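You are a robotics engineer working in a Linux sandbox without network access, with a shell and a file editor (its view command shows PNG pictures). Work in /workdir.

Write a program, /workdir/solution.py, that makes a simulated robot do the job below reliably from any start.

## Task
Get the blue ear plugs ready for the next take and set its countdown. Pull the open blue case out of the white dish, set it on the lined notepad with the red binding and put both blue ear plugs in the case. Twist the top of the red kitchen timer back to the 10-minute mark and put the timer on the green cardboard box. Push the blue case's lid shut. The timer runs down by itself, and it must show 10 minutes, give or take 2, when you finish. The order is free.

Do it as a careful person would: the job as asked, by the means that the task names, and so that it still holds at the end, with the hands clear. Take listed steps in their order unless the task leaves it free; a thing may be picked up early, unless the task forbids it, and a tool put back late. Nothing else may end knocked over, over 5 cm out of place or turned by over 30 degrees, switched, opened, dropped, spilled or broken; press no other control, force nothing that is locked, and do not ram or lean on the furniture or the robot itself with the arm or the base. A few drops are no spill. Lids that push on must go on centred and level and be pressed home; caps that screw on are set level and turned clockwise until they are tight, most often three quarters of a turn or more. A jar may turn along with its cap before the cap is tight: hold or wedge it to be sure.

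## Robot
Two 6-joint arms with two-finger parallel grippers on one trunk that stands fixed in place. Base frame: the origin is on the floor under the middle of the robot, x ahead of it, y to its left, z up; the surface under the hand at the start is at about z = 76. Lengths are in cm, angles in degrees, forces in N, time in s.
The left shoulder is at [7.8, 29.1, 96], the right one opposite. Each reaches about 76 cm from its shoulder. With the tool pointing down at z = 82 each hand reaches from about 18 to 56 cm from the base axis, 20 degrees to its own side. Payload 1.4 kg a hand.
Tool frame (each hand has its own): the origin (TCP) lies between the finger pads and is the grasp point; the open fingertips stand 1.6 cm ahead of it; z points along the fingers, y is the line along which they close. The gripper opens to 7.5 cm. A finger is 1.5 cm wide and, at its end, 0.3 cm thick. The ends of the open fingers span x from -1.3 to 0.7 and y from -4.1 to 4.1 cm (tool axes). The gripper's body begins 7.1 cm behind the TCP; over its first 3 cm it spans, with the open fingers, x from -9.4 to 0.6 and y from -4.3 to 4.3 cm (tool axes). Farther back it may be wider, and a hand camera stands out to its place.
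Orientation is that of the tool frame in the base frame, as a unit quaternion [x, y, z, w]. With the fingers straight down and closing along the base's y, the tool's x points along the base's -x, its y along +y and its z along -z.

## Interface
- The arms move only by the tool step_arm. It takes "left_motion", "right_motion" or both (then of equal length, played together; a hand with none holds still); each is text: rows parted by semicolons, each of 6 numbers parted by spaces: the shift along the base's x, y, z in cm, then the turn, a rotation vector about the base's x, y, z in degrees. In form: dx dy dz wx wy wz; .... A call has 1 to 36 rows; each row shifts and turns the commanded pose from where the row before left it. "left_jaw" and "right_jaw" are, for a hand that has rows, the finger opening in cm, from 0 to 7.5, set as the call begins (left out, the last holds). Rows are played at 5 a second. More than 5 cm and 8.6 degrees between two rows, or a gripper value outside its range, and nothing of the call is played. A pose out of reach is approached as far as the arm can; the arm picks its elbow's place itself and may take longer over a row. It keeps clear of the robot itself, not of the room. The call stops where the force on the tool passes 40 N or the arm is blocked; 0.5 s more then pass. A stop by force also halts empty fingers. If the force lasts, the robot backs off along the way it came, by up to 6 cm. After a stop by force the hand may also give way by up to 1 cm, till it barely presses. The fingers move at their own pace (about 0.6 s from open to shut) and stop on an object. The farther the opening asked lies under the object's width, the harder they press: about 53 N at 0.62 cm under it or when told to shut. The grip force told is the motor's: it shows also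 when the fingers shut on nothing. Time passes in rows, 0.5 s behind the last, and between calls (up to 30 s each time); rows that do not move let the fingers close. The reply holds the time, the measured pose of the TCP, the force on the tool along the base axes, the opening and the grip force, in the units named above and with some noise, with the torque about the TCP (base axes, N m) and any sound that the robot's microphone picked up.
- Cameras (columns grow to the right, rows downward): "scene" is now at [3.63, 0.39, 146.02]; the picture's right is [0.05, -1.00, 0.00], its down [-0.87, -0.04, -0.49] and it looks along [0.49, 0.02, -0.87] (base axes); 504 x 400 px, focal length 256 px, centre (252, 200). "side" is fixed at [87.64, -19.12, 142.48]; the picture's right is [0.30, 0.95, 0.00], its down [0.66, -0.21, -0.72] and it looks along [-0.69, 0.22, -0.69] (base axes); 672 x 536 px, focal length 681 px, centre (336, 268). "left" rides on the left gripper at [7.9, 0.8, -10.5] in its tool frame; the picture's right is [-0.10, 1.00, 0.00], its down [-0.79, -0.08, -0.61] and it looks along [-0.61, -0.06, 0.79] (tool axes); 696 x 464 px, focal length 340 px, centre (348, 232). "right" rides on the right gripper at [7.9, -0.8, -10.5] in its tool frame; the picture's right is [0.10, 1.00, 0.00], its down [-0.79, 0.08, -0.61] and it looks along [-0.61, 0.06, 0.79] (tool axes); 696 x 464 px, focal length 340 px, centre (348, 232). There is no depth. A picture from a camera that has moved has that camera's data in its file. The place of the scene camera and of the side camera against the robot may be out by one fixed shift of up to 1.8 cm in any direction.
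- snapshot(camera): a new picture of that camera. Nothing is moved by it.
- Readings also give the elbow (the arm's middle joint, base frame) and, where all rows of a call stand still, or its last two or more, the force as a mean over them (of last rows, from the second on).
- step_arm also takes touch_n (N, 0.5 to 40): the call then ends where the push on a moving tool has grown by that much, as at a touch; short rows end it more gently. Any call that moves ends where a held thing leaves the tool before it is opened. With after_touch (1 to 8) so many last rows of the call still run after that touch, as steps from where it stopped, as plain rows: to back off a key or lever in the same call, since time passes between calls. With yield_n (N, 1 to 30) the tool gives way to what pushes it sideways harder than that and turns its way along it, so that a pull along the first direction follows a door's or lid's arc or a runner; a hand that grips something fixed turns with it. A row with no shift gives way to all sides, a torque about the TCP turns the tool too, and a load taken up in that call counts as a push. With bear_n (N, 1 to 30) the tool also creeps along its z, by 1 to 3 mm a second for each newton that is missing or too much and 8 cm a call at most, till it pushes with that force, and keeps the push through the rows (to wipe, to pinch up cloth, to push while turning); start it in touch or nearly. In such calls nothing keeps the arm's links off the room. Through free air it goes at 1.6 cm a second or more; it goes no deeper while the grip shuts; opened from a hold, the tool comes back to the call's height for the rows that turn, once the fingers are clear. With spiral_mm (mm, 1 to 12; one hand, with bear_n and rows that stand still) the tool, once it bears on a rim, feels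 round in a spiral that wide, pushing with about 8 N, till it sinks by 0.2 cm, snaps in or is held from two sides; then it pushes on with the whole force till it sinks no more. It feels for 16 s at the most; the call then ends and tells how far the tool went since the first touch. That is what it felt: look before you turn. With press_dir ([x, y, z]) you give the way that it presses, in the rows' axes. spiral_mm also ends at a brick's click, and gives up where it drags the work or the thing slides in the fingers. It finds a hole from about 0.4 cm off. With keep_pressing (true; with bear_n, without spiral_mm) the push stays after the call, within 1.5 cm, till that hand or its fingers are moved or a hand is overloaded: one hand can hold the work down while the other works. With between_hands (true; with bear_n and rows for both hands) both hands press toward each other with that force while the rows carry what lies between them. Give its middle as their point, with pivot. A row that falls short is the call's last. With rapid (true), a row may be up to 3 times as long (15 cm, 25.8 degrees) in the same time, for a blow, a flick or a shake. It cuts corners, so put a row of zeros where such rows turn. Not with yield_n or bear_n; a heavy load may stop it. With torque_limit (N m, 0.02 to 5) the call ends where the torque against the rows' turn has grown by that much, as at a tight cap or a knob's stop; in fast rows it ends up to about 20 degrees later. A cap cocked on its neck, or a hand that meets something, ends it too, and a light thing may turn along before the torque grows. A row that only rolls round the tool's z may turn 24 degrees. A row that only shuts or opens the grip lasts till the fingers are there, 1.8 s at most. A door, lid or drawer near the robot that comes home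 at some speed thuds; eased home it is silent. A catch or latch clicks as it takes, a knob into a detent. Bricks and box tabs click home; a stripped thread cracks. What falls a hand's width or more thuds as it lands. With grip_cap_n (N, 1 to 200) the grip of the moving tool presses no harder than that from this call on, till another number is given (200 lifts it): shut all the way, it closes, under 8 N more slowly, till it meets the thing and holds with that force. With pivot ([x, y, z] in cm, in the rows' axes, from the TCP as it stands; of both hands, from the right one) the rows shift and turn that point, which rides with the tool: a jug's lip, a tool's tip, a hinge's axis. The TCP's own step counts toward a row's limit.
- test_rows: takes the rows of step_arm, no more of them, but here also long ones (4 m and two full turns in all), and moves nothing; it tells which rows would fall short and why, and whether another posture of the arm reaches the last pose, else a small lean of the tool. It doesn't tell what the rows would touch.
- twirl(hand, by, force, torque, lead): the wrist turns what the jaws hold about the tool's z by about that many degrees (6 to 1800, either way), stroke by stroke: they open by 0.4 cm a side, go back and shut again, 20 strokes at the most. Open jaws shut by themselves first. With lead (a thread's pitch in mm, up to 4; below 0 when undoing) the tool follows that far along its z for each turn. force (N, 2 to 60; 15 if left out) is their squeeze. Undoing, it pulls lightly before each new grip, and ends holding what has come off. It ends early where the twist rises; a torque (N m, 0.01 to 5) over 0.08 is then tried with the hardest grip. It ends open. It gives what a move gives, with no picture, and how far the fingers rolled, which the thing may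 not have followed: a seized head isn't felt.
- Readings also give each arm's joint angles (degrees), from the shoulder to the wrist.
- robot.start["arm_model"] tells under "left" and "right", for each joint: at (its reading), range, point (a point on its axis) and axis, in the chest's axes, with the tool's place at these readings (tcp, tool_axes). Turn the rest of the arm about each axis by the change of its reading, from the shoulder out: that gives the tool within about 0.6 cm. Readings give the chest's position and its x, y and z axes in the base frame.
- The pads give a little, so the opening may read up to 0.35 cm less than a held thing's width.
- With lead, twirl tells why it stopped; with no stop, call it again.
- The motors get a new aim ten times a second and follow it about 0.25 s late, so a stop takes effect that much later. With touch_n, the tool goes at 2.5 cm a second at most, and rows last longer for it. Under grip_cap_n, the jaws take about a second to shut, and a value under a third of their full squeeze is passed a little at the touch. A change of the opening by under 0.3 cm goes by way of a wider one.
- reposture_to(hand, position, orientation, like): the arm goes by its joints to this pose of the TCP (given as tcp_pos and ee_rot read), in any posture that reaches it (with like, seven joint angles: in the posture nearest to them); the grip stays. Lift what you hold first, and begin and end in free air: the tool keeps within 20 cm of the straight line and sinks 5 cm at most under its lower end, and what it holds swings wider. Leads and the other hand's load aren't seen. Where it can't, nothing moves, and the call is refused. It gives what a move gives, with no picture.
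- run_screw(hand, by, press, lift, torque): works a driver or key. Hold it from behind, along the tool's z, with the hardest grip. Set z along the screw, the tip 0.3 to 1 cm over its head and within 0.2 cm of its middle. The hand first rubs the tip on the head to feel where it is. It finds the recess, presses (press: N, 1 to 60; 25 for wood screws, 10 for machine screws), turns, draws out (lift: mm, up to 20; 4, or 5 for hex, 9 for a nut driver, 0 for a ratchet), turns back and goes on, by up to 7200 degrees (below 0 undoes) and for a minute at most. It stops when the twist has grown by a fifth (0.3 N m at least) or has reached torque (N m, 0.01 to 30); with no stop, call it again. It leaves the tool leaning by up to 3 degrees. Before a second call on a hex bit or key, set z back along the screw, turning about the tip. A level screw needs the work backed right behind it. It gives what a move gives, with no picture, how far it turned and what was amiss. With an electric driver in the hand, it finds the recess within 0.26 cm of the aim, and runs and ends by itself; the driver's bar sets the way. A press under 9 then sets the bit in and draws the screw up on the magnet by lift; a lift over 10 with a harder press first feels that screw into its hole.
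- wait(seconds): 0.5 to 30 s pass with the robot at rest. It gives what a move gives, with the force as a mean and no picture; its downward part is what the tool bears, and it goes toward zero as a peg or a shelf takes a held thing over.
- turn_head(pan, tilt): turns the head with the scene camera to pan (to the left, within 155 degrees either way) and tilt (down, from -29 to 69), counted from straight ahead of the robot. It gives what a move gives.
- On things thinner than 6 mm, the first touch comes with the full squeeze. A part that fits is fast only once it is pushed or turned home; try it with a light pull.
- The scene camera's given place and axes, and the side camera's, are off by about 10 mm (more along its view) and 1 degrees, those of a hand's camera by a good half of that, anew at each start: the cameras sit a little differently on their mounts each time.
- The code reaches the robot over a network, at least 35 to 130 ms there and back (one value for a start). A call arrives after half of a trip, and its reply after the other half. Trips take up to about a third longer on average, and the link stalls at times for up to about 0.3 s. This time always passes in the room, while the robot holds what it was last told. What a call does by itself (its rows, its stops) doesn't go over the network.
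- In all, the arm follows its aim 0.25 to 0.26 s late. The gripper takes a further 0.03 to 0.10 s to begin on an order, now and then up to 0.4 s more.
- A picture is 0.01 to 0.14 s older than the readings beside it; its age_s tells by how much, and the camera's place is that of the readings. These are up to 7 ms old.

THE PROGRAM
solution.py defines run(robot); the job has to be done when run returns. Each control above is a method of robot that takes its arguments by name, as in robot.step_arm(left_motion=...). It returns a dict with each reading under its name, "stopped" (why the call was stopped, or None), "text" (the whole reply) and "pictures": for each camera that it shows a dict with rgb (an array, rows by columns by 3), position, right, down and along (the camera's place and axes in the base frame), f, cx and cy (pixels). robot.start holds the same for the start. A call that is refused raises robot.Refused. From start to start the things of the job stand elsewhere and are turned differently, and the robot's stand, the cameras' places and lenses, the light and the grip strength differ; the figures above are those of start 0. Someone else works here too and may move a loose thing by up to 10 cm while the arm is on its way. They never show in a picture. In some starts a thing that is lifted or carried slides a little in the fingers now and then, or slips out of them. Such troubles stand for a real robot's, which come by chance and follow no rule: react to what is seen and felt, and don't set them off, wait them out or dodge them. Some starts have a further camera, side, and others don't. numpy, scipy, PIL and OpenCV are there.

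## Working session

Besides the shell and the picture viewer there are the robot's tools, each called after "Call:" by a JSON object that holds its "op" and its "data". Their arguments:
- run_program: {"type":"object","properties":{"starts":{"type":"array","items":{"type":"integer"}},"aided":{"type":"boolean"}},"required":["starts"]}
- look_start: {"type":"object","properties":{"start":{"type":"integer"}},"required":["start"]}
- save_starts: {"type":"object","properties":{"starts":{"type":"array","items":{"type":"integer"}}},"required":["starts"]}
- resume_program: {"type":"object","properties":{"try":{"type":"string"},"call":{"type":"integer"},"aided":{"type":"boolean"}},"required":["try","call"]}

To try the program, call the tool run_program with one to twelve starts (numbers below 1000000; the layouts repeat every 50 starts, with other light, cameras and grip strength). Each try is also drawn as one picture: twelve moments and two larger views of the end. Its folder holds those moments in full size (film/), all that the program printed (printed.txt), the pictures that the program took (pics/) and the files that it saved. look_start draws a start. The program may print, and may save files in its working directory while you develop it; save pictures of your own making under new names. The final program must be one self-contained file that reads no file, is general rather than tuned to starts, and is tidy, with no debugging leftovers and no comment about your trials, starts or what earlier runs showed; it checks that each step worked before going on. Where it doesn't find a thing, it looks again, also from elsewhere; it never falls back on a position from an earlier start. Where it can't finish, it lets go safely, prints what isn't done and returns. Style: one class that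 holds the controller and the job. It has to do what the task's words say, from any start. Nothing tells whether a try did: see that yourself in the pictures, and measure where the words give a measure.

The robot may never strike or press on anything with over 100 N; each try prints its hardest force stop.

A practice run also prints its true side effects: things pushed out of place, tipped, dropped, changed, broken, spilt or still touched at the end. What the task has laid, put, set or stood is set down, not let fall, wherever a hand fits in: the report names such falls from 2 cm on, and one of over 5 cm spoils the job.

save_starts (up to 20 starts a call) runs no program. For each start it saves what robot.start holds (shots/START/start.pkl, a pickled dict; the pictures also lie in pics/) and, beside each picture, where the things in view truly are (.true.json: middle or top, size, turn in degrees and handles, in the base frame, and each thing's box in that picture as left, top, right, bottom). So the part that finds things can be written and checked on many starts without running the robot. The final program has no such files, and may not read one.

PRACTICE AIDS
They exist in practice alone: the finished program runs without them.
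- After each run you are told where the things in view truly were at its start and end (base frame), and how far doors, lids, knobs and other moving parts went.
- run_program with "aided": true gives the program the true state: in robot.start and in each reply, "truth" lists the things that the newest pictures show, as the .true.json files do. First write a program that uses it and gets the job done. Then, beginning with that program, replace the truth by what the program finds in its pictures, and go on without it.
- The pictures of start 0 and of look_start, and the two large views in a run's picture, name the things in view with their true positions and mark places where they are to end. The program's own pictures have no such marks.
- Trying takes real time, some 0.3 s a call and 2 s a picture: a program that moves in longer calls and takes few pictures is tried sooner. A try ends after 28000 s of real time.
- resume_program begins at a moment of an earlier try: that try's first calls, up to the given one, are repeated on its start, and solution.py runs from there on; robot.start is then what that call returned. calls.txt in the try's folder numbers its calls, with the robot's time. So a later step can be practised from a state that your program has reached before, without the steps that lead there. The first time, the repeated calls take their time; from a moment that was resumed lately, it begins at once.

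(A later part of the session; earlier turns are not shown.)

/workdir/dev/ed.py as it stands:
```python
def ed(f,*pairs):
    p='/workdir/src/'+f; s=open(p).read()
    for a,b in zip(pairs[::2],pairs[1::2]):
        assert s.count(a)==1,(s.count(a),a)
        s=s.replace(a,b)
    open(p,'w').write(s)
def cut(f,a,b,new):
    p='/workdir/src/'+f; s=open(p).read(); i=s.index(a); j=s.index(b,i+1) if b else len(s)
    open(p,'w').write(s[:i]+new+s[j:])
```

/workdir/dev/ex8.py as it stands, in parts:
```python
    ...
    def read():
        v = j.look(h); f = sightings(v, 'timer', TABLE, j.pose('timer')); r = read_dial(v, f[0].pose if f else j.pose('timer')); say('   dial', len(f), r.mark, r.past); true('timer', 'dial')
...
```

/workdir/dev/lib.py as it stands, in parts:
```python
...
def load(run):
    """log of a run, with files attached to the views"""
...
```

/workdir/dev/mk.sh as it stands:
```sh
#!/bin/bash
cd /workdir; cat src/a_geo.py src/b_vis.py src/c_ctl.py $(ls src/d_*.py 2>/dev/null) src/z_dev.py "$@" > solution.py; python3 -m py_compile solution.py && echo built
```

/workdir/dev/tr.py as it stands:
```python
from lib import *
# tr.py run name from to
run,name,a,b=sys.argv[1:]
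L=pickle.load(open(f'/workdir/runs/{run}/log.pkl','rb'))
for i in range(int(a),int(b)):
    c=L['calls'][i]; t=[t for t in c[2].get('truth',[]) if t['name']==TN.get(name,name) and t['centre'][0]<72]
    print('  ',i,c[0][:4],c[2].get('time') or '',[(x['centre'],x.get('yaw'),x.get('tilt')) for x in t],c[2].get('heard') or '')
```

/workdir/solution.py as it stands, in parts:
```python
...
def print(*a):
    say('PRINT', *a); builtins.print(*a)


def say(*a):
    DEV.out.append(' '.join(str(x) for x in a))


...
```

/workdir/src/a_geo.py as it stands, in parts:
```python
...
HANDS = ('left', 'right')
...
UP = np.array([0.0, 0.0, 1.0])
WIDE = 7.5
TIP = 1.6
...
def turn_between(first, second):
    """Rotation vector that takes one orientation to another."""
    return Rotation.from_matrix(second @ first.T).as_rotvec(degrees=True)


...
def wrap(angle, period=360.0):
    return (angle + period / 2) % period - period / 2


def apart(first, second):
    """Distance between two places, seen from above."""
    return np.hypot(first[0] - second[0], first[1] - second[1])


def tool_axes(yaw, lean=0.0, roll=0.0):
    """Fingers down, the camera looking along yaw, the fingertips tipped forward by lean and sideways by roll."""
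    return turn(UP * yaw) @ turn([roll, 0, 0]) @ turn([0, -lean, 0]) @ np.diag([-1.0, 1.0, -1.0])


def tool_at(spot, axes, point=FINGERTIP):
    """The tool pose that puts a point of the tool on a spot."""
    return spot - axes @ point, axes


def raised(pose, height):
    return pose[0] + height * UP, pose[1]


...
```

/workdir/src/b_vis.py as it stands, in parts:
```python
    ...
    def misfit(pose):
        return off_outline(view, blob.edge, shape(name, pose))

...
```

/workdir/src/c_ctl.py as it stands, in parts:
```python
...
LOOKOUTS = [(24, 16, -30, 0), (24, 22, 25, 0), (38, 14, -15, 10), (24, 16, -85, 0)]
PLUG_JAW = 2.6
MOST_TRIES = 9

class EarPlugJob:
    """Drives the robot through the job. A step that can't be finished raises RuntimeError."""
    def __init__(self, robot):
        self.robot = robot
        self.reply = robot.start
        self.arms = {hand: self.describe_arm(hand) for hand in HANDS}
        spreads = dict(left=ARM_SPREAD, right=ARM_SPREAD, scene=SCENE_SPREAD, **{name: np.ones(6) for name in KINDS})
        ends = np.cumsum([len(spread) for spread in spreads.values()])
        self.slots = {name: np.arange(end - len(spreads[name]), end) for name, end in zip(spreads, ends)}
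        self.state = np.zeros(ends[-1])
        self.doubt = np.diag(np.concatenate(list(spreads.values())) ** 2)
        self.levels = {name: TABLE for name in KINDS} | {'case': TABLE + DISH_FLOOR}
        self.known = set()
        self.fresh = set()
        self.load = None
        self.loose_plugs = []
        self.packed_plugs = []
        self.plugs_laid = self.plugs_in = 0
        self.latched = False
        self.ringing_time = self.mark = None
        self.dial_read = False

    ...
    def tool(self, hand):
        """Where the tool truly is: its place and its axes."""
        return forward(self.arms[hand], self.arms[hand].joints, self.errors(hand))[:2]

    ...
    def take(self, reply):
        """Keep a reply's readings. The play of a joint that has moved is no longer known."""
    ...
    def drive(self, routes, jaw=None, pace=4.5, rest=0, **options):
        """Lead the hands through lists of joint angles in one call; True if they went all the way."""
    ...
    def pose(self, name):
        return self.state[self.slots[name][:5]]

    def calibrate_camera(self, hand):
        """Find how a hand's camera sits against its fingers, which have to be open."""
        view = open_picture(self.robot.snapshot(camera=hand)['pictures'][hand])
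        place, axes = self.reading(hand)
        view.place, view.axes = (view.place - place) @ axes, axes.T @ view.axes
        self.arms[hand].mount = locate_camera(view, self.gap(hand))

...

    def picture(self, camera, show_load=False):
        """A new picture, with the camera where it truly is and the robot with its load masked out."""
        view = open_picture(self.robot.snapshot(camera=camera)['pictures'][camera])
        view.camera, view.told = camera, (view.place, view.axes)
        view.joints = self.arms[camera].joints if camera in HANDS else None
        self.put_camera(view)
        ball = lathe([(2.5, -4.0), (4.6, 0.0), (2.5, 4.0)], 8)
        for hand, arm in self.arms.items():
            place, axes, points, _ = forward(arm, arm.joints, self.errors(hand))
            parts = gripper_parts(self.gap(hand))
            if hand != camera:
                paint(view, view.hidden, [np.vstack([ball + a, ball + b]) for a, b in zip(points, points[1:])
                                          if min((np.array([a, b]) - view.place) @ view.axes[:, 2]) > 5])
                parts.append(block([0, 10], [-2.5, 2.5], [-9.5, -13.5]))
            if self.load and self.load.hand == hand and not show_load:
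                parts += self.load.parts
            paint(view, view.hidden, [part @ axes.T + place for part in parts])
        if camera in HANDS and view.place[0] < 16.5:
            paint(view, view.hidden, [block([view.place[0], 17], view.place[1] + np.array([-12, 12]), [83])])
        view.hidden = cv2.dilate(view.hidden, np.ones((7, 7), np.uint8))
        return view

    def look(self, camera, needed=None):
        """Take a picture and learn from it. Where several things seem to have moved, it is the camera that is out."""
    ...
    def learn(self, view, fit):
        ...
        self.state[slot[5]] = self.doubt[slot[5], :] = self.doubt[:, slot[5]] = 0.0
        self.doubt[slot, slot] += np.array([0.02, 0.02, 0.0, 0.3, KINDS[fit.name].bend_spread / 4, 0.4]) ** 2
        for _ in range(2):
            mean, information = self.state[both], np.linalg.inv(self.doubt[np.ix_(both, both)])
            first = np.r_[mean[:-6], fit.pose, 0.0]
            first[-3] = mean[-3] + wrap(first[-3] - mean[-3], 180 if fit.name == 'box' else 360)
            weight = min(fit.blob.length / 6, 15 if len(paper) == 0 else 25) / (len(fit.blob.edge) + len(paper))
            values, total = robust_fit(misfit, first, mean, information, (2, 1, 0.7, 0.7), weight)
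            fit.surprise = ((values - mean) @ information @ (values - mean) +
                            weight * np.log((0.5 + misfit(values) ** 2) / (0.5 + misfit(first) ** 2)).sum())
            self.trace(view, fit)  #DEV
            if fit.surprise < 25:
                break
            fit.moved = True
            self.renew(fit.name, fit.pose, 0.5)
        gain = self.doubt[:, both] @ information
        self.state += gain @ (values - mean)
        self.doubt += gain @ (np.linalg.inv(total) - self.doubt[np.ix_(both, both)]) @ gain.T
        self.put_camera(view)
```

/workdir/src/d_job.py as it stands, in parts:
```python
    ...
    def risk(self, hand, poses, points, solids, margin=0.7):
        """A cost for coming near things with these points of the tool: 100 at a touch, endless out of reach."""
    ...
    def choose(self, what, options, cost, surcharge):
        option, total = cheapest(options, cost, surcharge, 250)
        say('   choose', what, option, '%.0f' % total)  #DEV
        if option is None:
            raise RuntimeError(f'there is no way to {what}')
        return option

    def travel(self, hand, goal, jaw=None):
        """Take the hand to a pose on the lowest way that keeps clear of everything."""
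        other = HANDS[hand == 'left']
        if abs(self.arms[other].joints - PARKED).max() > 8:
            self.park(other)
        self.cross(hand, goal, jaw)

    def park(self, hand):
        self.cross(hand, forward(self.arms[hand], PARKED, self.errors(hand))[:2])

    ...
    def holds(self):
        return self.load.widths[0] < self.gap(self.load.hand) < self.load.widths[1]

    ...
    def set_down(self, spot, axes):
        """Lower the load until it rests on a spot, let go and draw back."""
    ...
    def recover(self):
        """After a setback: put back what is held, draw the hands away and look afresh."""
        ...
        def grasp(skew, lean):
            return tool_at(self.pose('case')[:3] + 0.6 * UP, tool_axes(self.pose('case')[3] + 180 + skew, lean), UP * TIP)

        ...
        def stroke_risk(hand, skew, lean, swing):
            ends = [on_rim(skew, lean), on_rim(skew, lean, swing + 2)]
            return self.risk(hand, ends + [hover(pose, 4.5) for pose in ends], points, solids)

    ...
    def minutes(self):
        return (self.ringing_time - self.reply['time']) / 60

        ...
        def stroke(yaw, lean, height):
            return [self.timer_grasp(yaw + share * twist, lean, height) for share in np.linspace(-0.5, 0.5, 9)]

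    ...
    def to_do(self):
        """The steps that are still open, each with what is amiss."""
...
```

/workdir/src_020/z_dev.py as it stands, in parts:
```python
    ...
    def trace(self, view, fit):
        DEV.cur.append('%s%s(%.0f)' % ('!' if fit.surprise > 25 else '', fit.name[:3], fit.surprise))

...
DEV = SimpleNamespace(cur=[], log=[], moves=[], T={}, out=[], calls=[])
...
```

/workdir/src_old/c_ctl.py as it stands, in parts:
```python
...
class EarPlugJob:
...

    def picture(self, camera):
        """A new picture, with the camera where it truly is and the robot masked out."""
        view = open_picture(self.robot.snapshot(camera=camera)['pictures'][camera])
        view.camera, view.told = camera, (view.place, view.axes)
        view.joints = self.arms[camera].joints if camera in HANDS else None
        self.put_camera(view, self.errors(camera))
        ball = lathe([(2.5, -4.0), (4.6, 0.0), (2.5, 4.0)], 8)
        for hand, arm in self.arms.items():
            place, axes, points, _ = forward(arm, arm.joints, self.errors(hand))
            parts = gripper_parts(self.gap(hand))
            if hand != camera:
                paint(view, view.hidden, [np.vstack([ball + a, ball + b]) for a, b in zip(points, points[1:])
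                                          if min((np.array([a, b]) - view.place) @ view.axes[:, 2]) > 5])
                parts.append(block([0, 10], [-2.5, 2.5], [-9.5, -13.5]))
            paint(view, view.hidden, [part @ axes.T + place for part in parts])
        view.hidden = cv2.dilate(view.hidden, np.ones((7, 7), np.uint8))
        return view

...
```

```bash
cd /workdir; sed -n 1,300p src/d_job.py
```

```text
    # ------------------------------------------------------------ planning

    def bearing(self, hand, spot):
        return yaw_of(spot[:3] - self.arms[hand].points[0])

    def solids(self, *spared):
        """All that the hands have to keep clear of."""
        names = self.known - set(spared) - {self.load and self.load.name}
        return ([solid(part) for name in names for part in bulk(name, self.pose(name))] +
                [solid(np.vstack(shape('plug', plug))) for plug in self.loose_plugs])

    def risk(self, hand, poses, points, solids, margin=0.7):
        """A cost for coming near things with these points of the tool: 100 at a touch, endless out of reach."""
        arm, other_hand, room = self.arms[hand], forward(self.arms[HANDS[hand == 'left']], PARKED)[0], []
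        for place, axes in poses:
            joints = self.posture(hand, place, axes)
            if joints is None:
                return np.inf
            told, told_axes = forward(arm, joints)[:2]
            room.append([clearance(planes, points @ axes.T + place) / margin for planes in solids] +
                        [clearance(TABLE_TOP, points[points[:, 2] < -2] @ axes.T + place) - PAD_HEIGHT] +
                        [clearance(planes, points @ told_axes.T + told) / margin for planes in ROBOT_BODY] +
                        [np.linalg.norm(place - p) / 8 + np.linalg.norm(axes - a) for p, a in arm.barred] +
                        [apart(told, other_hand) - 23, leeway(arm, joints) / 8])
        return 100 * (np.maximum(1 - np.min(room, axis=0), 0) ** 2).sum()

    def choose(self, what, options, cost, surcharge):
        option, total = cheapest(options, cost, surcharge, 250)
        say('   choose', what, option, '%.0f' % total)  #DEV
        if option is None:
            raise RuntimeError(f'there is no way to {what}')
        return option

    def travel(self, hand, goal, jaw=None):
        """Take the hand to a pose on the lowest way that keeps clear of everything."""
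        other = HANDS[hand == 'left']
        if abs(self.arms[other].joints - PARKED).max() > 8:
            self.park(other)
        self.cross(hand, goal, jaw)

    def park(self, hand):
        self.cross(hand, forward(self.arms[hand], PARKED, self.errors(hand))[:2])

    def cross(self, hand, goal, jaw=None):
        arm, start, solids = self.arms[hand], self.tool(hand), self.solids()
        last = self.route(hand, [goal])[0]
        count = int(max(np.linalg.norm(goal[0] - start[0]) / 2.8, abs(last - arm.joints).max() / 14)) + 1
        shares = np.arange(1, count) / count
        turns = [forward(arm, arm.joints + share * (last - arm.joints), self.errors(hand))[1] for share in shares]
        aside = heading(yaw_of(goal[0] - start[0]) + 90)
        points = np.vstack([gripper_points(gap) for gap in {self.gap(hand), jaw} - {None}] +
                           (self.load.parts if self.load else []))

        def way(lift, swerve):
            floor = min(start[0][2], goal[0][2]) + lift
            up, over = (hover(pose, max(floor - pose[0][2], 0)) for pose in (start, goal))
            middle = [(up[0] + share * (over[0] - up[0]) + swerve * np.sin(np.pi * share) * aside, axes)
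                      for share, axes in zip(shares, turns)]
            return [up] * 2 * int(floor > start[0][2]) + middle + [over] * 2 * int(floor > goal[0][2])

        option = self.choose('get there', product((0, 1, 2, 3, 4.5, 6, 8, 11), (0, 4, -4, 8, -8)),
                             lambda lift, swerve: 3 * lift + abs(swerve),
                             lambda *option: self.risk(hand, way(*option), points, solids, 1.2) if count > 1 else 0)
        self.go(hand, *way(*option), goal, jaw=jaw, pace=3.2)

    # ------------------------------------------------------------ finding and handling

    def lookouts(self):
        """Look from one place after another."""
        yield self.look('scene')
        for (x, y, yaw, lean), (hand, side) in product(LOOKOUTS, zip(HANDS, (1, -1))):
            self.travel(hand, (np.array([x, side * y, TABLE + 16]), tool_axes(side * yaw, lean)), WIDE)
            self.look('scene')
            yield self.look(hand)

    def find(self, *names):
        if not self.fresh.issuperset(names) and not any(self.fresh.issuperset(names) for _ in self.lookouts()):
            raise RuntimeError(f"the {' and the '.join(set(names) - self.fresh)} cannot be found")

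    def visit(self, spot):
        """Bring a hand to where its camera sees a spot from close by; gives that hand."""
        solids, points = self.solids(), gripper_points(WIDE)

        def viewpoint(hand, skew, lean, height):
            return hover(tool_at(spot, tool_axes(self.bearing(hand, spot) + skew, lean)), height)

        option = self.choose(
            'take a close look', product(HANDS, (0, 30, -30), range(-16, 50, 8), (9, 13)),
            lambda hand, skew, lean, height: (abs(skew) / 3 + abs(lean) + height + apart(spot, self.tool(hand)[0]) / 3 +
                                              apart(spot, self.arms[hand].points[0]) / 2),
            lambda *option: self.risk(option[0], [viewpoint(*option)], points, solids, 1.5))
        self.travel(option[0], viewpoint(*option), WIDE)
        return option[0]

    def find_case(self):
        """The case's pose. Only a close picture tells how it is turned."""
        self.find('case')
        if self.doubt.diagonal()[self.slots['case'][3]] > 10 ** 2:
            self.look(self.visit(self.pose('case')[:3]), 'case')
        return self.pose('case')

    def approach(self, hand, name, grasp, heights, jaw):
        """Bring the open fingers around a thing by stages, aiming anew from a picture at each."""
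        for height in heights:
            place, axes = grasp()
            if height == heights[0]:
                self.travel(hand, hover((place, axes), height), jaw)
            else:
                self.settle(hand, hover((place, axes), height), 0.15 + height / 10)
            view = self.look(hand, name)
            if apart(grasp()[0], place) > (2.5 if height else 0.5) or np.linalg.norm(turn_between(grasp()[1], axes)) > 15:
                raise RuntimeError(f'the {name} is no longer where it was')
        return view

    def pick_up(self, hand, name, pose, force, widths, height):
        """Close the fingers on a thing and lift it."""
        jaw = self.arms[hand].jaw
        if not widths[0] < self.grip(hand, 0, force) < widths[1]:
            self.grip(hand, jaw)
            raise RuntimeError(f'the fingers missed the {name}')
        place, axes = self.tool(hand)
        offset = (pose[:3] - place) @ axes
        self.load = SimpleNamespace(hand=hand, name=name, pose=pose, axes=axes, offset=offset, widths=widths, jaw=jaw,
                                    parts=[(part - place) @ axes for part in bulk(name, pose)])
        self.go(hand, raised((place, axes), height), pace=1.5)
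        self.check_load()

    def holds(self):
        return self.load.widths[0] < self.gap(self.load.hand) < self.load.widths[1]

    def check_load(self):
        if not self.holds():
            raise RuntimeError(f'the {self.load.name} has slipped from the fingers')

    def set_down(self, spot, axes):
        """Lower the load until it rests on a spot, let go and draw back."""
        load, hand = self.load, self.load.hand
        pose = tool_at(spot, axes, load.offset)
        self.go(hand, raised(pose, 0.9), pace=1)
        self.check_load()
        self.go(hand, raised(pose, -0.4), pace=0.6)
        self.grip(hand, load.jaw)
        self.load, self.levels[load.name] = None, spot[2]
        if load.name != 'plug':
            self.renew(load.name, np.r_[spot, load.pose[3] + turn_between(load.axes, axes)[2], load.pose[4]], 0.15)
        self.withdraw(hand, 6)

    def recover(self):
        """After a setback: put back what is held, draw the hands away and look afresh."""
        try:
            if self.load and self.holds():
                spot, axes = self.load.pose[:3], self.load.axes
                self.travel(self.load.hand, raised(tool_at(spot, axes, self.load.offset), 2.5))
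                self.set_down(spot, axes)
        except RuntimeError as trouble:
            print('Setback:', trouble)
        for hand, arm in self.arms.items():
            if arm.jaw == 0 and self.gap(hand) > 0.2:
                self.grip(hand, min(self.gap(hand) + 1.6, WIDE))
            if self.tool(hand)[0][2] < TABLE + 16:
                above = [self.posture(hand, *hover(self.tool(hand), height)) for height in (3, 6, 9)]
                self.drive({hand: [joints for joints in above if joints is not None] + [PARKED]}, pace=2.5)
        self.load = None
        self.fresh.clear()
        self.look('scene')

    # ------------------------------------------------------------ the case

    def case_on_notepad(self):
        return (self.known >= {'case', 'notepad'} and
                (abs(within(self.pose('notepad'), self.pose('case'))[:2]) < (3.5, 5.0)).all())

    def move_case(self):
        """Stand the case on the notepad, with its hinge toward the arm."""
        self.find('notepad')
        case, points = self.find_case(), gripper_points(2 * CASE_RADIUS)
        others = self.solids('case', 'dish', 'notepad')
        lid = [solid(part) for part in shape('case', case)[len(CASE_BODY):]]

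        def grasp(skew, lean):
            return tool_at(self.pose('case')[:3] + 0.6 * UP, tool_axes(self.pose('case')[3] + 180 + skew, lean), UP * TIP)

        def spot(across, along):
            return placed([np.array([across, along, PAD_HEIGHT])], self.pose('notepad'))[0]

        def stand(across, along, twist):
            yaw = self.bearing(hand, spot(across, along)) + skew + twist
            return tool_at(spot(across, along) + 0.6 * UP, tool_axes(yaw, lean), UP * TIP)

        def unhandy(across, along, twist):
            reach = apart(spot(across, along), self.arms[hand].points[0])
            return np.hypot(across, along) + abs(twist) / 4 + 2 * max(reach - 43, 30 - spot(across, along)[0], 0)

        def stages(pose):
            return [pose, raised(pose, 3), hover(pose, 7)]

        hand, skew, lean = self.choose(
            'grasp the case', product(HANDS, range(-180, 180, 15), range(0, 50, 5)),
            lambda hand, skew, lean: abs(skew) / 3 + abs(lean - 10),
            lambda hand, skew, lean: self.risk(hand, stages(grasp(skew, lean - 3)), points, others + lid))
        across, along, twist = self.choose(
            'set the case down', product((-2, 0, 2), (-2.5, 0, 2.5), range(-60, 61, 15)), unhandy,
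            lambda *option: self.risk(hand, stages(stand(*option)), points, others))
        self.approach(hand, 'case', lambda: grasp(skew, lean), (7, 2, 0), 5.4)
        self.pick_up(hand, 'case', self.pose('case'), 15, (3.3, 4.1), 2.6)
        for _ in range(3):
            aimed = spot(across, along)
            self.travel(hand, raised(stand(across, along, twist), 2))
            if 'notepad' not in self.look(hand).found:
                self.look('scene')
            if apart(aimed, spot(across, along)) < 1:
                break
        self.set_down(spot(across, along), stand(across, along, twist)[1])
        self.look(hand, 'case')

    # ------------------------------------------------------------ the plugs

    def see_plug(self, hand, plug):
        """Look closely at a plug: its pose, or None if it is gone."""
        self.loose_plugs = [other for other in self.loose_plugs if apart(other, plug) > 3]
        view = self.look(hand)
        near = [other for other in view.plugs if apart(other, plug) < 3]
        if near:
            plug = min(near, key=lambda other: apart(other, plug))
            self.loose_plugs = [other for other in self.loose_plugs if other is not plug]
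            say('      plug', plug)  #DEV
            return plug
        covered = not in_sight(view, project(view, plug[:3] + 0.6 * UP)[None])[0]
        return plug if covered or colour_share(view, 'blue', PLUG_SPOTS, plug) > 0.6 else None

    def find_plug(self):
        """The pose of a loose plug, as seen from close by, or None if there is none."""
        lookouts = self.lookouts()
        while self.loose_plugs or any(self.loose_plugs for _ in lookouts):
            guess = self.loose_plugs.pop(0)
            plug = self.see_plug(self.visit(guess[:3]), guess)
            if plug is not None:
                return plug
        return None

    def plug_grasp(self, plug, skew, lean, roll):
        """The fingers around a plug's flanges, their lowest corner just off the ground."""
        axes = tool_axes(plug[3] + skew, lean, roll)
        spot = plug[:3] + 0.1 * heading(plug[3])
        place = tool_at(spot, axes, FINGERTIP + [lean / 100, 0, -0.4])[0]
        place[2] = plug[2] + 0.12 - (gripper_points(PLUG_JAW) @ axes[2]).min()
        return place, axes

    def plug_berth(self, side, skew, lean, roll, middle=FINGERTIP - 0.4 * UP):
        """The tool pose that holds a plug, whose middle is at this point of the tool, in one half of the case."""
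        yaw = self.pose('case')[3] + 180 + skew
        spot = self.pose('case')[:3] + side * heading(yaw + 90) + PAR['z'] * UP
        return tool_at(spot, tool_axes(yaw, lean, roll), middle)

    def free_side(self, skew):
        """How far to the left of the case's middle the next plug is to go."""
        return -0.5 if sum(other[:3] @ heading(skew - 90) for other in self.packed_plugs) > 0 else 0.5

    def plan_plug(self, plug):
        """The hand, and how it is to be turned at the plug and at the case, so that the plug stays level."""
        solids, berths = self.solids(), {}
        around = self.solids('case', 'notepad') + [solid(p) for p in shape('case', self.pose('case'))[len(CASE_BODY):]]

        def berth_risk(hand, *turned):
            pose = self.plug_berth(self.free_side(turned[0]), *turned)
            return self.risk(hand, [pose, hover(pose, 4.5)], gripper_points(1.5), around)

        def crossing(skew):
            return sum(max(abs(wrap(skew - other[3], 180)) - 10, 0) for other in self.packed_plugs)

        def pair_risk(hand, skew, lean, roll):
            if (hand, lean) not in berths:
                berths[hand, lean] = cheapest(
                    product(range(-90, 91, 15), (lean - 8, lean, lean + 8), (-16, -8, 0, 8, 16)),
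                    lambda skew, other, roll: abs(skew) / 5 + crossing(skew) + 1.5 * abs(other - lean) + abs(roll),
                    lambda *turned: berth_risk(hand, *turned))
            pose = self.plug_grasp(plug, skew, lean, roll)
            return berths[hand, lean][1] + self.risk(hand, [pose, hover(pose, 5)], gripper_points(PLUG_JAW), solids)

        hand, *turned = self.choose(
            'take a plug to the case',
            product(HANDS, (0, 180, 20, -20, 160, -160), range(-16, 41, 8), (-14, -7, 0, 7, 14)),
            lambda hand, skew, lean, roll: (1.5 * abs(wrap(skew, 180)) + abs(lean) + 2 * abs(roll) +
                                            apart(self.tool(hand)[0], plug) / 20 +
                                            abs(wrap(plug[3] + skew - self.bearing(hand, plug))) / 40), pair_risk)
        return hand, turned, berths[hand, turned[1]][0]

    def pack_plug(self):
        """Lay one plug in the case."""
        self.find_case()
        plug = self.find_plug()
        if plug is None:
            self.inspect_case()
            self.plugs_in = max(self.plugs_in, min(self.plugs_laid, 2))
            if self.plugs_in < 2:
                raise RuntimeError('no loose plug is to be seen')
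            return
        hand, at_plug, at_case = self.plan_plug(plug)
        say('   berth', at_case)  #DEV
        for height in (4.5, 2.0):
```

```bash
cd /workdir; sed -n 300,580p src/d_job.py
```

```text
        for height in (4.5, 2.0):
            if height > 4:
                self.travel(hand, hover(self.plug_grasp(plug, *at_plug), height), PLUG_JAW)
            else:
                self.settle(hand, hover(self.plug_grasp(plug, *at_plug), height), 0.35)
            plug = self.see_plug(hand, plug)
            if plug is None:
                raise RuntimeError('the plug is no longer where it was')
        self.settle(hand, self.plug_grasp(plug, *at_plug), np.array([0.2, 0.2, 0.1]))
        self.picture(hand); true('plugs')  #DEV
        self.pick_up(hand, 'plug', plug, 9, (0.3, 1.4), 2.5)
        middle = (self.load.offset + 0.56 * UP @ self.load.axes) * [1, 0, 1]
        self.picture(hand, True); say('      middle', middle)  #DEV
        side = self.free_side(at_case[0])
        self.approach(hand, 'case', lambda: self.plug_berth(side, *at_case, middle), (4.5, 1.3), None)
        self.check_load()
        self.settle(hand, raised(self.plug_berth(side, *at_case, middle), 0.7), np.array([0.1, 0.1, 0.25]))
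        self.settle(hand, self.plug_berth(side, *at_case, middle), 0.15, 2)
        self.dev_release(hand, side, at_case, middle)  #DEV
        self.grip(hand, PAR['open'])
        self.load = None
        self.plugs_laid += 1
        self.plugs_in += 1
        true('plugs', 'case')  #DEV
        self.withdraw(hand, 5)
        self.inspect_case()

    def inspect_case(self):
        """Look into the case and count the plugs."""
        case, solids, points = self.pose('case'), self.solids(), gripper_points(5.4)

        def viewpoint(hand, skew, lean):
            lens, axes = self.arms[hand].mount
            ray = axes @ [0, -0.42, 1]
            return tool_at(case[:3], tool_axes(case[3] + 180 + skew, lean), lens + ray * (9 - lens[2]) / ray[2])

        hand, skew, lean = self.choose(
            'look into the case', product(HANDS, range(-90, 91, 30), range(-8, 50, 8)),
            lambda hand, skew, lean: abs(skew) / 5 + abs(lean + 3) + apart(self.tool(hand)[0], case) / 2,
            lambda hand, *turned: self.risk(hand, [viewpoint(hand, *turned)], points, solids))
        self.travel(hand, viewpoint(hand, skew, lean), 5.4)
        view = self.look(hand, 'case')
        self.packed_plugs = plugs_in_case(view, self.pose('case'))
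        self.plugs_in = min(len(self.packed_plugs), 2 - bool(view.plugs))
        view.tag = 'inspect'; say('      INSIDE', view.match, self.packed_plugs); true('plugs', 'case')  #DEV

    # ------------------------------------------------------------ the lid

    def shut_lid(self):
        if self.find_case()[4] > 52:
            self.swing_lid()
        else:
            self.press_lid()

    def swing_lid(self):
        """Tip the lid forward by its rim. The hinge is so stiff that a push from behind would only slide the case."""
        solids, points = self.solids('case', 'notepad'), gripper_points(5.4)
        needed = self.pose('case')[4] - 32

        def on_rim(skew, lean, swung=0.0):
            case = self.pose('case')
            spot = on_lid(case, case[4] - swung, 1.8 * UP) + min(swung / 25, 0.4) * UP
            return tool_at(spot, tool_axes(case[3] + 180, lean - swung) @ turn(UP * skew), np.array([-0.3, 0, 0.8]))

        def stroke_risk(hand, skew, lean, swing):
            ends = [on_rim(skew, lean), on_rim(skew, lean, swing + 2)]
            return self.risk(hand, ends + [hover(pose, 4.5) for pose in ends], points, solids)

        hand, skew, lean, swing = self.choose(
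            'swing the lid', product(HANDS, (0, 180), range(-20, 46, 5), needed * np.array([1, 0.87, 0.55, 0.4, 0.25])),
            lambda hand, skew, lean, swing: needed - swing + skew / 3 + abs(lean - swing / 2 - 5) / 4, stroke_risk)
        self.approach(hand, 'case', lambda: on_rim(skew, lean), (4, 0), 5.4)
        if self.grip(hand, 0, 15) > 3.3:
            self.go(hand, *[on_rim(skew, lean, swung) for swung in np.linspace(0, swing, int(swing / 6) + 2)[1:]])
            self.renew('case', self.pose('case') - [0, 0, 0, 0, swing], 0.15)
        true('case', 'lid')  #DEV
        self.grip(hand, 5.4)
        self.withdraw(hand, 4)
        self.look(hand, 'case')
        self.tell('case'); true('case', 'lid', 'plugs')  #DEV

    def press_lid(self):
        """Push the lid down with the shut fingers until its catch clicks."""
        solids, points = self.solids('case', 'notepad'), gripper_points(0)

        def touch(skew, lean, share=1.0):
            case = self.pose('case')
            return tool_at(on_lid(case, share * max(case[4], 0), np.array([-0.8, 0, LID_TOP])),
                           tool_axes(case[3] + 180 + skew, lean))

        hand, skew, lean = self.choose(
            'press the lid', product(HANDS, range(-180, 180, 30), range(0, 40, 5)),
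            lambda hand, skew, lean: abs(skew) / 5 + abs(lean - 10) + apart(self.tool(hand)[0], self.pose('case')) / 5,
            lambda hand, *turned: self.risk(hand, [touch(*turned, 0), hover(touch(*turned), 4)], points, solids))
        self.approach(hand, 'case', lambda: touch(skew, lean), (3,), None)
        self.grip(hand, 0)
        self.go(hand, *[touch(skew, lean, share) for share in np.linspace(1, 0, 5)],
                raised(touch(skew, lean, 0), -1.5), pace=0.6, rest=1)
        clicked = 'click' in str(self.reply.get('heard'))
        self.renew('case', self.pose('case') * [1, 1, 1, 1, 0], 0.15)
        self.go(hand, hover(touch(skew, lean), 3.5), pace=1.5)
        self.grip(hand, WIDE)
        self.look(hand, 'case')
        self.tell('case'); true('case', 'lid', 'plugs')  #DEV
        self.latched = self.pose('case')[4] < (8 if clicked else 1.5)

    # ------------------------------------------------------------ the timer

    def minutes(self):
        return (self.ringing_time - self.reply['time']) / 60

    def timer_on_box(self):
        return (self.known >= {'timer', 'box'} and
                (abs(within(self.pose('box'), self.pose('timer'))[:2]) < (1.4, 2.4)).all())

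    def timer_grasp(self, yaw, lean, height):
        return tool_at(self.pose('timer')[:3] + height * UP, tool_axes(yaw, lean), UP * TIP)

    def straddle_timer(self, hand, yaw, lean, height):
        """Bring the fingers around the timer. The last picture is taken while the camera is still above its top."""
        place, axes = self.timer_grasp(yaw, lean, height)
        too_low = max(self.pose('timer')[2] + TIMER_HEIGHT + 2 - (place + axes @ self.arms[hand].mount[0])[2], 0)
        view = self.approach(hand, 'timer', lambda: self.timer_grasp(yaw, lean, height), (8.2 - height, too_low), WIDE)
        self.settle(hand, self.timer_grasp(yaw, lean, height), 0.2)
        return view

    def note_dial(self, view):
        """Learn from a close picture of the timer when it will ring."""
        reading = read_dial(view, view.found['timer'].pose)
        say('      dial', vars(reading)); true('timer', 'dial')  #DEV
        if reading.mark is not None:
            self.mark = reading.mark
        if reading.past is None:
            return
        second, best = np.sort(reading.tens)[-2:]
        if best > 0.7 and best - second > 0.18:
            minutes = reading.past + 10 * reading.tens.argmax()
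        elif self.ringing_time is not None:
            minutes = self.minutes() + wrap(reading.past - self.minutes(), 10)
        else:
            return
        self.ringing_time, self.dial_read = self.reply['time'] + 60 * minutes, True

    def read_timer(self):
        """Look at the timer from one side after another until its scale can be read at the mark."""
        self.find('timer')
        solids, points, tried = self.solids(), gripper_points(WIDE), []
        while not self.dial_read:
            if len(tried) > 5:
                raise RuntimeError('the timer cannot be read')

            def cost(hand, yaw, lean):
                facing = abs(wrap(yaw if self.mark is None else yaw + 180 - self.mark)) / (8 if self.mark is None else 2)
                return (facing + abs(lean - 25) + apart(self.pose('timer'), self.arms[hand].points[0]) +
                        sum(max(60 - abs(wrap(yaw - other)), 0) for other in tried))

            hand, yaw, lean = self.choose(
                'look at the timer', product(HANDS, range(-180, 180, 15), range(15, 60, 10)), cost,
                lambda hand, yaw, lean: self.risk(hand, [self.timer_grasp(yaw, lean, 8)], points, solids))
            tried.append(yaw)
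            self.note_dial(self.approach(hand, 'timer', lambda: self.timer_grasp(yaw, lean, 4), (4,), WIDE))
            if not self.dial_read:
                self.note_dial(self.straddle_timer(hand, yaw, lean, 4.4))
                self.withdraw(hand, 3.5)

    def twist_timer(self):
        """Turn the top to the 10-minute mark, bearing down so that the base stays put."""
        self.find('timer')
        solids, points = self.solids('timer'), gripper_points(WIDE)
        twist = np.clip(6 * (self.minutes() - 10.45), -60, 60)

        def stroke(yaw, lean, height):
            return [self.timer_grasp(yaw + share * twist, lean, height) for share in np.linspace(-0.5, 0.5, 9)]

        hand, yaw, lean = self.choose(
            'twist the timer', product(HANDS, range(-90, 91, 15), range(0, 58, 3)),
            lambda hand, yaw, lean: abs(yaw) / 8 + 2 * lean + apart(self.tool(hand)[0], self.pose('timer')) / 5,
            lambda hand, yaw, lean: self.risk(hand, stroke(yaw, lean, 4)[::8] + stroke(yaw, lean, 8)[::8], points, solids))
        self.straddle_timer(hand, yaw - twist / 2, lean, 4.4)
        if self.grip(hand, 0, 35) > 5.6:
            self.dial_read, self.ringing_time = False, self.ringing_time - 7 * twist
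            self.go(hand, *stroke(yaw, lean, 4.2)[:1] * 2, *stroke(yaw, lean, 4.2), push=12, pace=1)
        self.grip(hand, WIDE)
        self.renew('timer', self.pose('timer'), 0.15)
        self.withdraw(hand, 3)
        self.note_dial(self.look(hand, 'timer'))

    def move_timer(self):
        """Stand the timer on the middle of the box."""
        self.find('timer', 'box')
        solids, points, grasps = self.solids('timer'), gripper_points(WIDE), {}

        def height(lean):
            return max(2.4, (lean - 34) / 6)

        def stand(yaw, lean):
            return tool_at(self.pose('box')[:3] + (BOX_HEIGHT + height(lean)) * UP, tool_axes(yaw, lean), UP * TIP)

        def grasp_risk(hand, yaw, lean):
            pose = self.timer_grasp(yaw, lean, height(lean))
            return self.risk(hand, [pose, raised(pose, 4), hover(pose, 6)], points, solids)

        def pair_risk(hand, last_yaw, lean):
            if (hand, lean) not in grasps:
                grasps[hand, lean] = cheapest(
                    product(range(-90, 91, 10)), lambda yaw: abs(yaw - self.bearing(hand, self.pose('timer')) / 2) / 5,
                    lambda yaw: grasp_risk(hand, yaw, lean))
            pose = stand(last_yaw, lean)
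            return grasps[hand, lean][1] + self.risk(hand, [pose, raised(pose, 2.4), hover(pose, 6)], points, solids)

        hand, last_yaw, lean = self.choose(
            'take the timer to the box', product(HANDS, range(-60, 61, 10), range(10, 64, 4)),
            lambda hand, yaw, lean: lean + abs(yaw - self.bearing(hand, self.pose('box'))) / 5, pair_risk)
        yaw, = grasps[hand, lean][0]
        self.approach(hand, 'box', lambda: stand(last_yaw, lean), (6,), WIDE)
        self.straddle_timer(hand, yaw, lean, height(lean))
        self.pick_up(hand, 'timer', self.pose('timer'), 30, (5.6, 6.6), 2.0)
        for _ in range(3):
            aimed = self.pose('box')
            self.travel(hand, raised(stand(last_yaw, lean), 2.0))
            self.look('scene')
            view = self.look(hand)
            if apart(aimed, self.pose('box')) < 1 and colour_share(view, 'green', BOX_SPOTS, self.pose('box')) > 0.6:
                break
        else:
            raise RuntimeError('the box is no longer where it was')
        say('      green', colour_share(view, 'green', BOX_SPOTS, self.pose('box')))  #DEV
        self.set_down(self.pose('box')[:3] + BOX_HEIGHT * UP, stand(last_yaw, lean)[1])
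        self.note_dial(self.look(hand, 'timer'))

    # ------------------------------------------------------------ the job

    def to_do(self):
        """The steps that are still open, each with what is amiss."""
        timer_set = self.dial_read and abs(self.minutes() - 10.2) < (1.5 if self.timer_on_box() else 0.7)
        steps = [(self.move_case, 'the case is not on the notepad', not self.case_on_notepad()),
                 (self.pack_plug, 'the plugs are not both in the case, which is left open', self.plugs_in < 2),
                 (self.shut_lid, 'the lid is not shut', self.plugs_in == 2 and not self.latched),
                 (self.twist_timer if self.dial_read else self.read_timer, 'the timer is not set', not timer_set),
                 (self.move_timer, 'the timer is not on the box', not self.timer_on_box())]
        return {step: amiss for step, amiss, is_open in steps if is_open}

    def survey(self):
        """Look with both hands, then take them out of the scene camera's way."""
        self.drive({hand: [SURVEYING] for hand in HANDS}, WIDE, rest=2)
        for hand in HANDS:
            self.look(hand)
        self.drive({hand: [PARKED] for hand in HANDS})
        self.look('scene')

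    def run(self):
        self.take(self.robot.turn_head(pan=0, tilt=58))
        self.drive({hand: [] for hand in HANDS}, WIDE, rest=3)
        for hand in HANDS:
            self.calibrate_camera(hand)
            self.look(hand)
        self.survey()
        tries = Counter()
        while steps := [step for step in self.to_do() if tries[step] < MOST_TRIES]:
            tries[steps[0]] += 1
            say('STEP', steps[0].__name__)  #DEV
            try:
                steps[0]()
                if not self.to_do():
                    for hand in HANDS:
                        self.park(hand)
                    self.survey()
            except (RuntimeError, self.robot.Refused) as trouble:
                print('Setback:', trouble)
                self.recover()
        print('Not done: ' + '; '.join(self.to_do().values()) if self.to_do() else
              f'Done; the timer shows {self.minutes():.1f} minutes.')
```

```bash
cd /workdir/dev; cat knock.py; python3 tr.py 024_start29 case 92 118; cd ..; cat dev/w.sh; grep -n "STEP\|choose" runs/024_start29/out.txt | head -80; ls runs/024_start29
```

```text
from lib import *
# knock.py first [last]: tilts of things that stand, small shifts of things that should stay
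a=int(sys.argv[1]);b=int(sys.argv[2]) if len(sys.argv)>2 else 999
for d in sorted(glob.glob('/workdir/runs/*_start*')):
    if not a<=int(d.split('/')[-1][:3])<=b: continue
    L=pickle.load(open(d+'/log.pkl','rb')); first={};worst={};shift={}
    for i,c in enumerate(L['calls']):
        for t in c[2].get('truth',[]):
            k={v:k for k,v in TN.items()}.get(t['name'],t['name'])
            if k in ('plug','dial','ear plug case lid') or t['centre'][0]>72: continue
            f=first.setdefault(k,t)
            if k in TN and t.get('tilt',0)>worst.get(k,(5,))[0]: worst[k]=(t['tilt'],i)
            s=apart(f['centre'],t['centre'])
            if k not in ('case','timer') and s>shift.get(k,(0.35,))[0]+0.1: shift[k]=(round(float(s),1),i)
    if worst or shift: print(d.split('/')[-1],'tilt',worst,'shift',shift)
   92 step 114.9 [([44.4, 6.5, 77.5], -125.0, 0)] 
   93 step 116.7 [([44.2, 6.6, 77.7], -125.0, 6)] 
   94 step 117.5 [([44.2, 6.6, 77.7], -125.0, 5)] 
   95 step 118.4 [([44.2, 6.6, 77.5], -125.0, 0)] 
   96 step 119.8 [([44.2, 6.6, 77.5], -125.0, 0)] 
   97 snap  [([44.2, 6.6, 77.5], -125.0, 0)] 
   98 step 123.3 [([44.2, 6.6, 77.5], -125.0, 0)] 
   99 snap  [([44.2, 6.6, 77.5], -125.0, 0)] 
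   100 step 125.2 [([44.2, 6.6, 77.5], -125.0, 0)] 
   101 snap  [([44.2, 6.6, 77.5], -125.0, 0)] 
   102 step 126.4 [([44.2, 6.6, 77.5], -125.0, 0)] 
   103 step 128.6 [([44.2, 6.6, 77.5], -126.0, 0)] 
   104 step 130.3 [([44.0, 6.9, 77.7], -126.0, 6)] 
   105 step 131.1 [([44.0, 6.9, 77.8], -126.0, 8)] 
   106 step 132.0 [([44.0, 6.9, 77.5], -126.0, 0)] 
   107 step 133.4 [([44.0, 6.9, 77.5], -126.0, 0)] 
   108 snap  [([44.0, 6.9, 77.5], -126.0, 0)] 
   109 step 135.7 [([44.0, 6.9, 77.5], -126.0, 0)] 
   110 snap  [([44.0, 6.9, 77.5], -126.0, 0)] 
   111 step 137.6 [([44.0, 6.9, 77.5], -126.0, 0)] 
   112 step 138.4 [([44.0, 6.9, 77.5], -126.0, 0)] 
   113 step 139.2 [([44.0, 6.9, 77.5], -126.0, 0)] 
   114 step 140.0 [([44.0, 6.9, 77.5], -126.0, 0)] 
   115 snap  [([44.0, 6.9, 77.5], -126.0, 0)] 
   116 step 141.2 [([44.0, 6.9, 77.5], -126.0, 0)] 
   117 step 143.1 [([44.1, 7.0, 77.5], -128.0, 0)] 
#!/bin/bash
# w.sh run from to
awk -v a=$2 -v b=$3 '{ if (match($0,/^ *#[0-9]+/)) { s=substr($0,RSTART,RLENGTH); sub(/ *#/,"",s); n=s+0 } if (n>=a && n<=b) print }' /workdir/runs/$1/out.txt | sed 's/array//g; s/  */ /g; s/\b0\././g; s/np.float64//g; s/\[ /[/g; s/ \]/]/g; s/,//g; s/ e \[[^]]*\]//; s/hand out of reach approached as far as the arm can//' | grep -v 'choose get there (0 0) 0' | cut -c1-${4:-220}
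12:STEP move_case
13:   choose take a close look ('left', 0, 32, 9) 90
14:   choose get there (0, 0) 0
17:   choose grasp the case ('left', 0, 35) 44
18:   choose set the case down (-2, 2.5, 0) 7
19:   choose get there (0, 0) 0
35:   choose get there (1, 0) 3
45:STEP pack_plug
46:   choose take a close look ('right', 0, 0, 9) 44
47:   choose get there (0, 0) 0
49:   choose get there (0, 0) 0
53:   choose take a plug to the case ('left', 0, 8, 0) 11
55:   choose get there (0, 0) 0
57:   choose get there (0, 0) 0
74:   choose get there (0, 0) 0
90:   choose look into the case ('left', 0, 8) 11
91:   choose get there (0, 0) 0
96:STEP pack_plug
97:   choose take a close look ('left', 0, 0, 9) 31
98:   choose get there (0, 0) 0
102:   choose take a plug to the case ('left', 0, 8, 7) 26
104:   choose get there (0, 0) 0
119:   choose get there (0, -4) 4
135:   choose look into the case ('left', 0, 8) 11
136:   choose get there (0, 0) 0
141:STEP shut_lid
142:   choose swing the lid ('left', 0, 35, np.float64(35.21440289990732)) 56
143:   choose get there (0, 0) 0
163:STEP shut_lid
164:   choose swing the lid ('left', 0, 35, np.float64(32.93437408149199)) 30
165:   choose get there (0, 0) 0
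181:STEP shut_lid
182:   choose swing the lid ('left', 0, 35, np.float64(33.60444629807601)) 3
183:   choose get there (0, 0) 0
205:STEP shut_lid
206:   choose press the lid ('left', 0, 10) 0
207:   choose get there (0, 0) 0
219:STEP read_timer
220:   choose look at the timer ('right', 0, 25) 41
221:   choose get there (0, 0) 0
223:   choose get there (0, 0) 0
228:STEP twist_timer
229:   choose twist the timer ('right', 0, 0) 0
230:   choose get there (0, 0) 0
247:STEP move_timer
248:   choose take the timer to the box ('right', 0, 10) 11
249:   choose get there (0, 0) 0
252:   choose get there (0, 0) 0
267:   choose get there (3, 0) 9
280:   choose get there (0, 0) 0
282:   choose get there (0, 0) 0
calls.txt
film
film.png
log.pkl
out.txt
pics
printed.txt
solution.py
```

```bash
cd /workdir; cp -r src src_024; cat dev/ed.py; cat > /tmp/e1.py <<'EOF'
import sys; sys.path.insert(0,'/workdir/dev')
from ed import *
ed('c_ctl.py',
"PLUG_JAW = 2.6\n", "PLUG_JAW, RELEASE_JAW, CASE_JAW = 2.6, 1.3, 5.4\nRELEASE_HEIGHT = 1.8\n",
"def picture(self, camera, show_load=False):", "def picture(self, camera):",
"if self.load and self.load.hand == hand and not show_load:", "if self.load and self.load.hand == hand:",
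"""            fit.surprise = ((values - mean) @ information @ (values - mean) +
                            weight * np.log((0.5 + misfit(values) ** 2) / (0.5 + misfit(first) ** 2)).sum())
            self.trace(view, fit)  #DEV
            if fit.surprise < 25:""",
"""            surprise = ((values - mean) @ information @ (values - mean) +
                        weight * np.log((0.5 + misfit(values) ** 2) / (0.5 + misfit(first) ** 2)).sum())
            fit.surprise = surprise; self.trace(view, fit)  #DEV
            if surprise < 25:""")
ed('d_job.py',
"PAR['z'] * UP", "RELEASE_HEIGHT * UP",
"PAR['open']", "RELEASE_JAW",
"self.picture(hand, True); say", "say")
EOF
cd src; python3 /tmp/e1.py; grep -n "5\.4" d_job.py c_ctl.py; awk 'length>120 {print FILENAME": "FNR": "length}' a_geo.py b_vis.py c_ctl.py d_job.py; which pyflakes flake8 pylint ruff pycodestyle
```

```text
def ed(f,*pairs):
    p='/workdir/src/'+f; s=open(p).read()
    for a,b in zip(pairs[::2],pairs[1::2]):
        assert s.count(a)==1,(s.count(a),a)
        s=s.replace(a,b)
    open(p,'w').write(s)
def cut(f,a,b,new):
    p='/workdir/src/'+f; s=open(p).read(); i=s.index(a); j=s.index(b,i+1) if b else len(s)
    open(p,'w').write(s[:i]+new+s[j:])
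d_job.py:204:        self.approach(hand, 'case', lambda: grasp(skew, lean), (7, 2, 0), 5.4)
d_job.py:329:        case, solids, points = self.pose('case'), self.solids(), gripper_points(5.4)
d_job.py:340:        self.travel(hand, viewpoint(hand, skew, lean), 5.4)
d_job.py:356:        solids, points = self.solids('case', 'notepad'), gripper_points(5.4)
d_job.py:371:        self.approach(hand, 'case', lambda: on_rim(skew, lean), (4, 0), 5.4)
d_job.py:376:        self.grip(hand, 5.4)
c_ctl.py:11:PLUG_JAW, RELEASE_JAW, CASE_JAW = 2.6, 1.3, 5.4
d_job.py: 111: 122
d_job.py: 181: 122
d_job.py: 452: 121
d_job.py: 477: 123which: no pyflakes in (/usr/local/sbin:/usr/local/bin:/usr/sbin:/usr/bin:/sbin:/bin)
which: no flake8 in (/usr/local/sbin:/usr/local/bin:/usr/sbin:/usr/bin:/sbin:/bin)
which: no pylint in (/usr/local/sbin:/usr/local/bin:/usr/sbin:/usr/bin:/sbin:/bin)
which: no ruff in (/usr/local/sbin:/usr/local/bin:/usr/sbin:/usr/bin:/sbin:/bin)
which: no pycodestyle in (/usr/local/sbin:/usr/local/bin:/usr/sbin:/usr/bin:/sbin:/bin)
```

```bash
cd /workdir; cat > /tmp/e2.py <<'EOF'
import sys; sys.path.insert(0,'/workdir/dev')
from ed import *
p='/workdir/src/d_job.py'; s=open(p).read(); s=s.replace('5.4)','CASE_JAW)'); open(p,'w').write(s)
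ed('d_job.py',
"""            if apart(grasp()[0], place) > (2.5 if height else 0.5) or np.linalg.norm(turn_between(grasp()[1], axes)) > 15:
""",
"""            shifted, turned = apart(grasp()[0], place), np.linalg.norm(turn_between(grasp()[1], axes))
            if shifted > (2.5 if height else 0.5) or turned > 15:
""",
"""            return tool_at(self.pose('case')[:3] + 0.6 * UP, tool_axes(self.pose('case')[3] + 180 + skew, lean), UP * TIP)
""",
"""            now = self.pose('case')
            return tool_at(now[:3] + 0.6 * UP, tool_axes(now[3] + 180 + skew, lean), UP * TIP)
""",
"""                facing = abs(wrap(yaw if self.mark is None else yaw + 180 - self.mark)) / (8 if self.mark is None else 2)
""",
"""                facing = abs(yaw) / 8 if self.mark is None else abs(wrap(yaw + 180 - self.mark)) / 2
""",
"""        hand, yaw, lean = self.choose(
            'twist the timer', product(HANDS, range(-90, 91, 15), range(0, 58, 3)),
            lambda hand, yaw, lean: abs(yaw) / 8 + 2 * lean + apart(self.tool(hand)[0], self.pose('timer')) / 5,
            lambda hand, yaw, lean: self.risk(hand, stroke(yaw, lean, 4)[::8] + stroke(yaw, lean, 8)[::8], points, solids))
""",
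"""        def stroke_risk(hand, *turned):
            return self.risk(hand, stroke(*turned, 4)[::8] + stroke(*turned, 8)[::8], points, solids)

        hand, yaw, lean = self.choose(
            'twist the timer', product(HANDS, range(-90, 91, 15), range(0, 58, 3)),
            lambda hand, yaw, lean: abs(yaw) / 8 + 2 * lean + apart(self.tool(hand)[0], self.pose('timer')) / 5,
            stroke_risk)
""",
"""        try:
            if self.load and self.holds():
                spot, axes = self.load.pose[:3], self.load.axes
                self.travel(self.load.hand, raised(tool_at(spot, axes, self.load.offset), 2.5))
                self.set_down(spot, axes)
        except RuntimeError as trouble:
""",
"""        try:
            if self.load and self.holds():
                spot, axes = self.load.pose[:3], self.load.axes
                self.travel(self.load.hand, raised(tool_at(spot, axes, self.load.offset), 2.5))
                self.set_down(spot, axes)
        except self.troubles as trouble:
""")
cut('d_job.py', "    def run(self):\n", None, '''    def get_ready(self):
        self.take(self.robot.turn_head(pan=0, tilt=58))
        self.drive({hand: [] for hand in HANDS}, WIDE, rest=3)
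        for hand in HANDS:
            self.calibrate_camera(hand)
            self.look(hand)
        self.survey()

    def check_all(self):
        """Take the hands away and see that everything is still where it was put."""
        for hand in HANDS:
            self.park(hand)
        self.survey()

    def run(self):
        self.get_ready()
        while step := self.next_step():
            self.tries[step] += 1
            say('STEP', step.__name__)  #DEV
            try:
                step()
                if not self.next_step():
                    self.check_all()
            except self.troubles as trouble:
                print('Setback:', trouble)
                self.recover()
        if self.to_do():
            print('Not done:', '; '.join(self.to_do().values()))
        else:
            print(f'Done; the timer shows {self.minutes():.1f} minutes.')
''')
ed('d_job.py', """    def survey(self):
""", """    def next_step(self):
        return next((step for step in self.to_do() if self.tries[step] < MOST_TRIES), None)

    def survey(self):
""")
ed('c_ctl.py', """        self.reply = robot.start
""", """        self.reply = robot.start
        self.troubles = (RuntimeError, ValueError, robot.Refused)
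        self.tries = Counter()
""")
EOF
python3 /tmp/e2.py
cat > dev/final.py <<'EOF'
import ast, sys, re, builtins, collections
out = sys.argv[1] if len(sys.argv) > 1 else '/workdir/solution.py'
s = ''.join(open('/workdir/src/' + f).read() for f in ('a_geo.py', 'b_vis.py', 'c_ctl.py', 'd_job.py'))
s = ''.join(l for l in s.splitlines(True) if '#DEV' not in l).rstrip('\n') + '\n\n\ndef run(robot):\n    EarPlugJob(robot).run()\n'
open(out, 'w').write(s)
t = ast.parse(s)
load = collections.Counter(n.id for n in ast.walk(t) if isinstance(n, ast.Name) and isinstance(n.ctx, ast.Load))
aload = collections.Counter(n.attr for n in ast.walk(t) if isinstance(n, ast.Attribute) and isinstance(n.ctx, ast.Load))
store = {n.id for n in ast.walk(t) if isinstance(n, ast.Name) and isinstance(n.ctx, ast.Store)} | {n.name for n in ast.walk(t) if isinstance(n, (ast.FunctionDef, ast.ClassDef))} | {n.arg for n in ast.walk(t) if isinstance(n, ast.arg)} | {(n.asname or n.name) for n in ast.walk(t) if isinstance(n, ast.alias)} | {n.name for n in ast.walk(t) if isinstance(n, ast.ExceptHandler)}
print('unused', sorted(n for n in store if n not in load and n not in aload))
print('undefined', sorted(n for n in load if n not in store and not hasattr(builtins, n)))
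print('unused attrs', sorted({n.attr for n in ast.walk(t) if isinstance(n, ast.Attribute) and isinstance(n.ctx, ast.Store)} - set(aload)),
      sorted({k.arg for n in ast.walk(t) if isinstance(n, ast.Call) and getattr(n.func, 'id', '') == 'SimpleNamespace' for k in n.keywords} - set(aload)))
for f in ast.walk(t):
    if isinstance(f, ast.FunctionDef):
        l = {n.id for n in ast.walk(f) if isinstance(n, ast.Name) and isinstance(n.ctx, ast.Load)}
        u = ({n.id for n in ast.walk(f) if isinstance(n, ast.Name) and isinstance(n.ctx, ast.Store)} | {a.arg for a in f.args.args}) - l - {'_'}
        if u: print('unused in', f.name, u)
print('long', [i + 1 for i, l in enumerate(s.splitlines()) if len(l) > 120], 'lines', s.count('\n'))
EOF
python3 dev/final.py /tmp/final.py; dev/mk.sh
```

```text
unused ['_', '__init__']
undefined []
unused attrs [] []
unused in choose {'total', 'self'}
unused in plug_grasp {'self'}
long [] lines 1442
built
```

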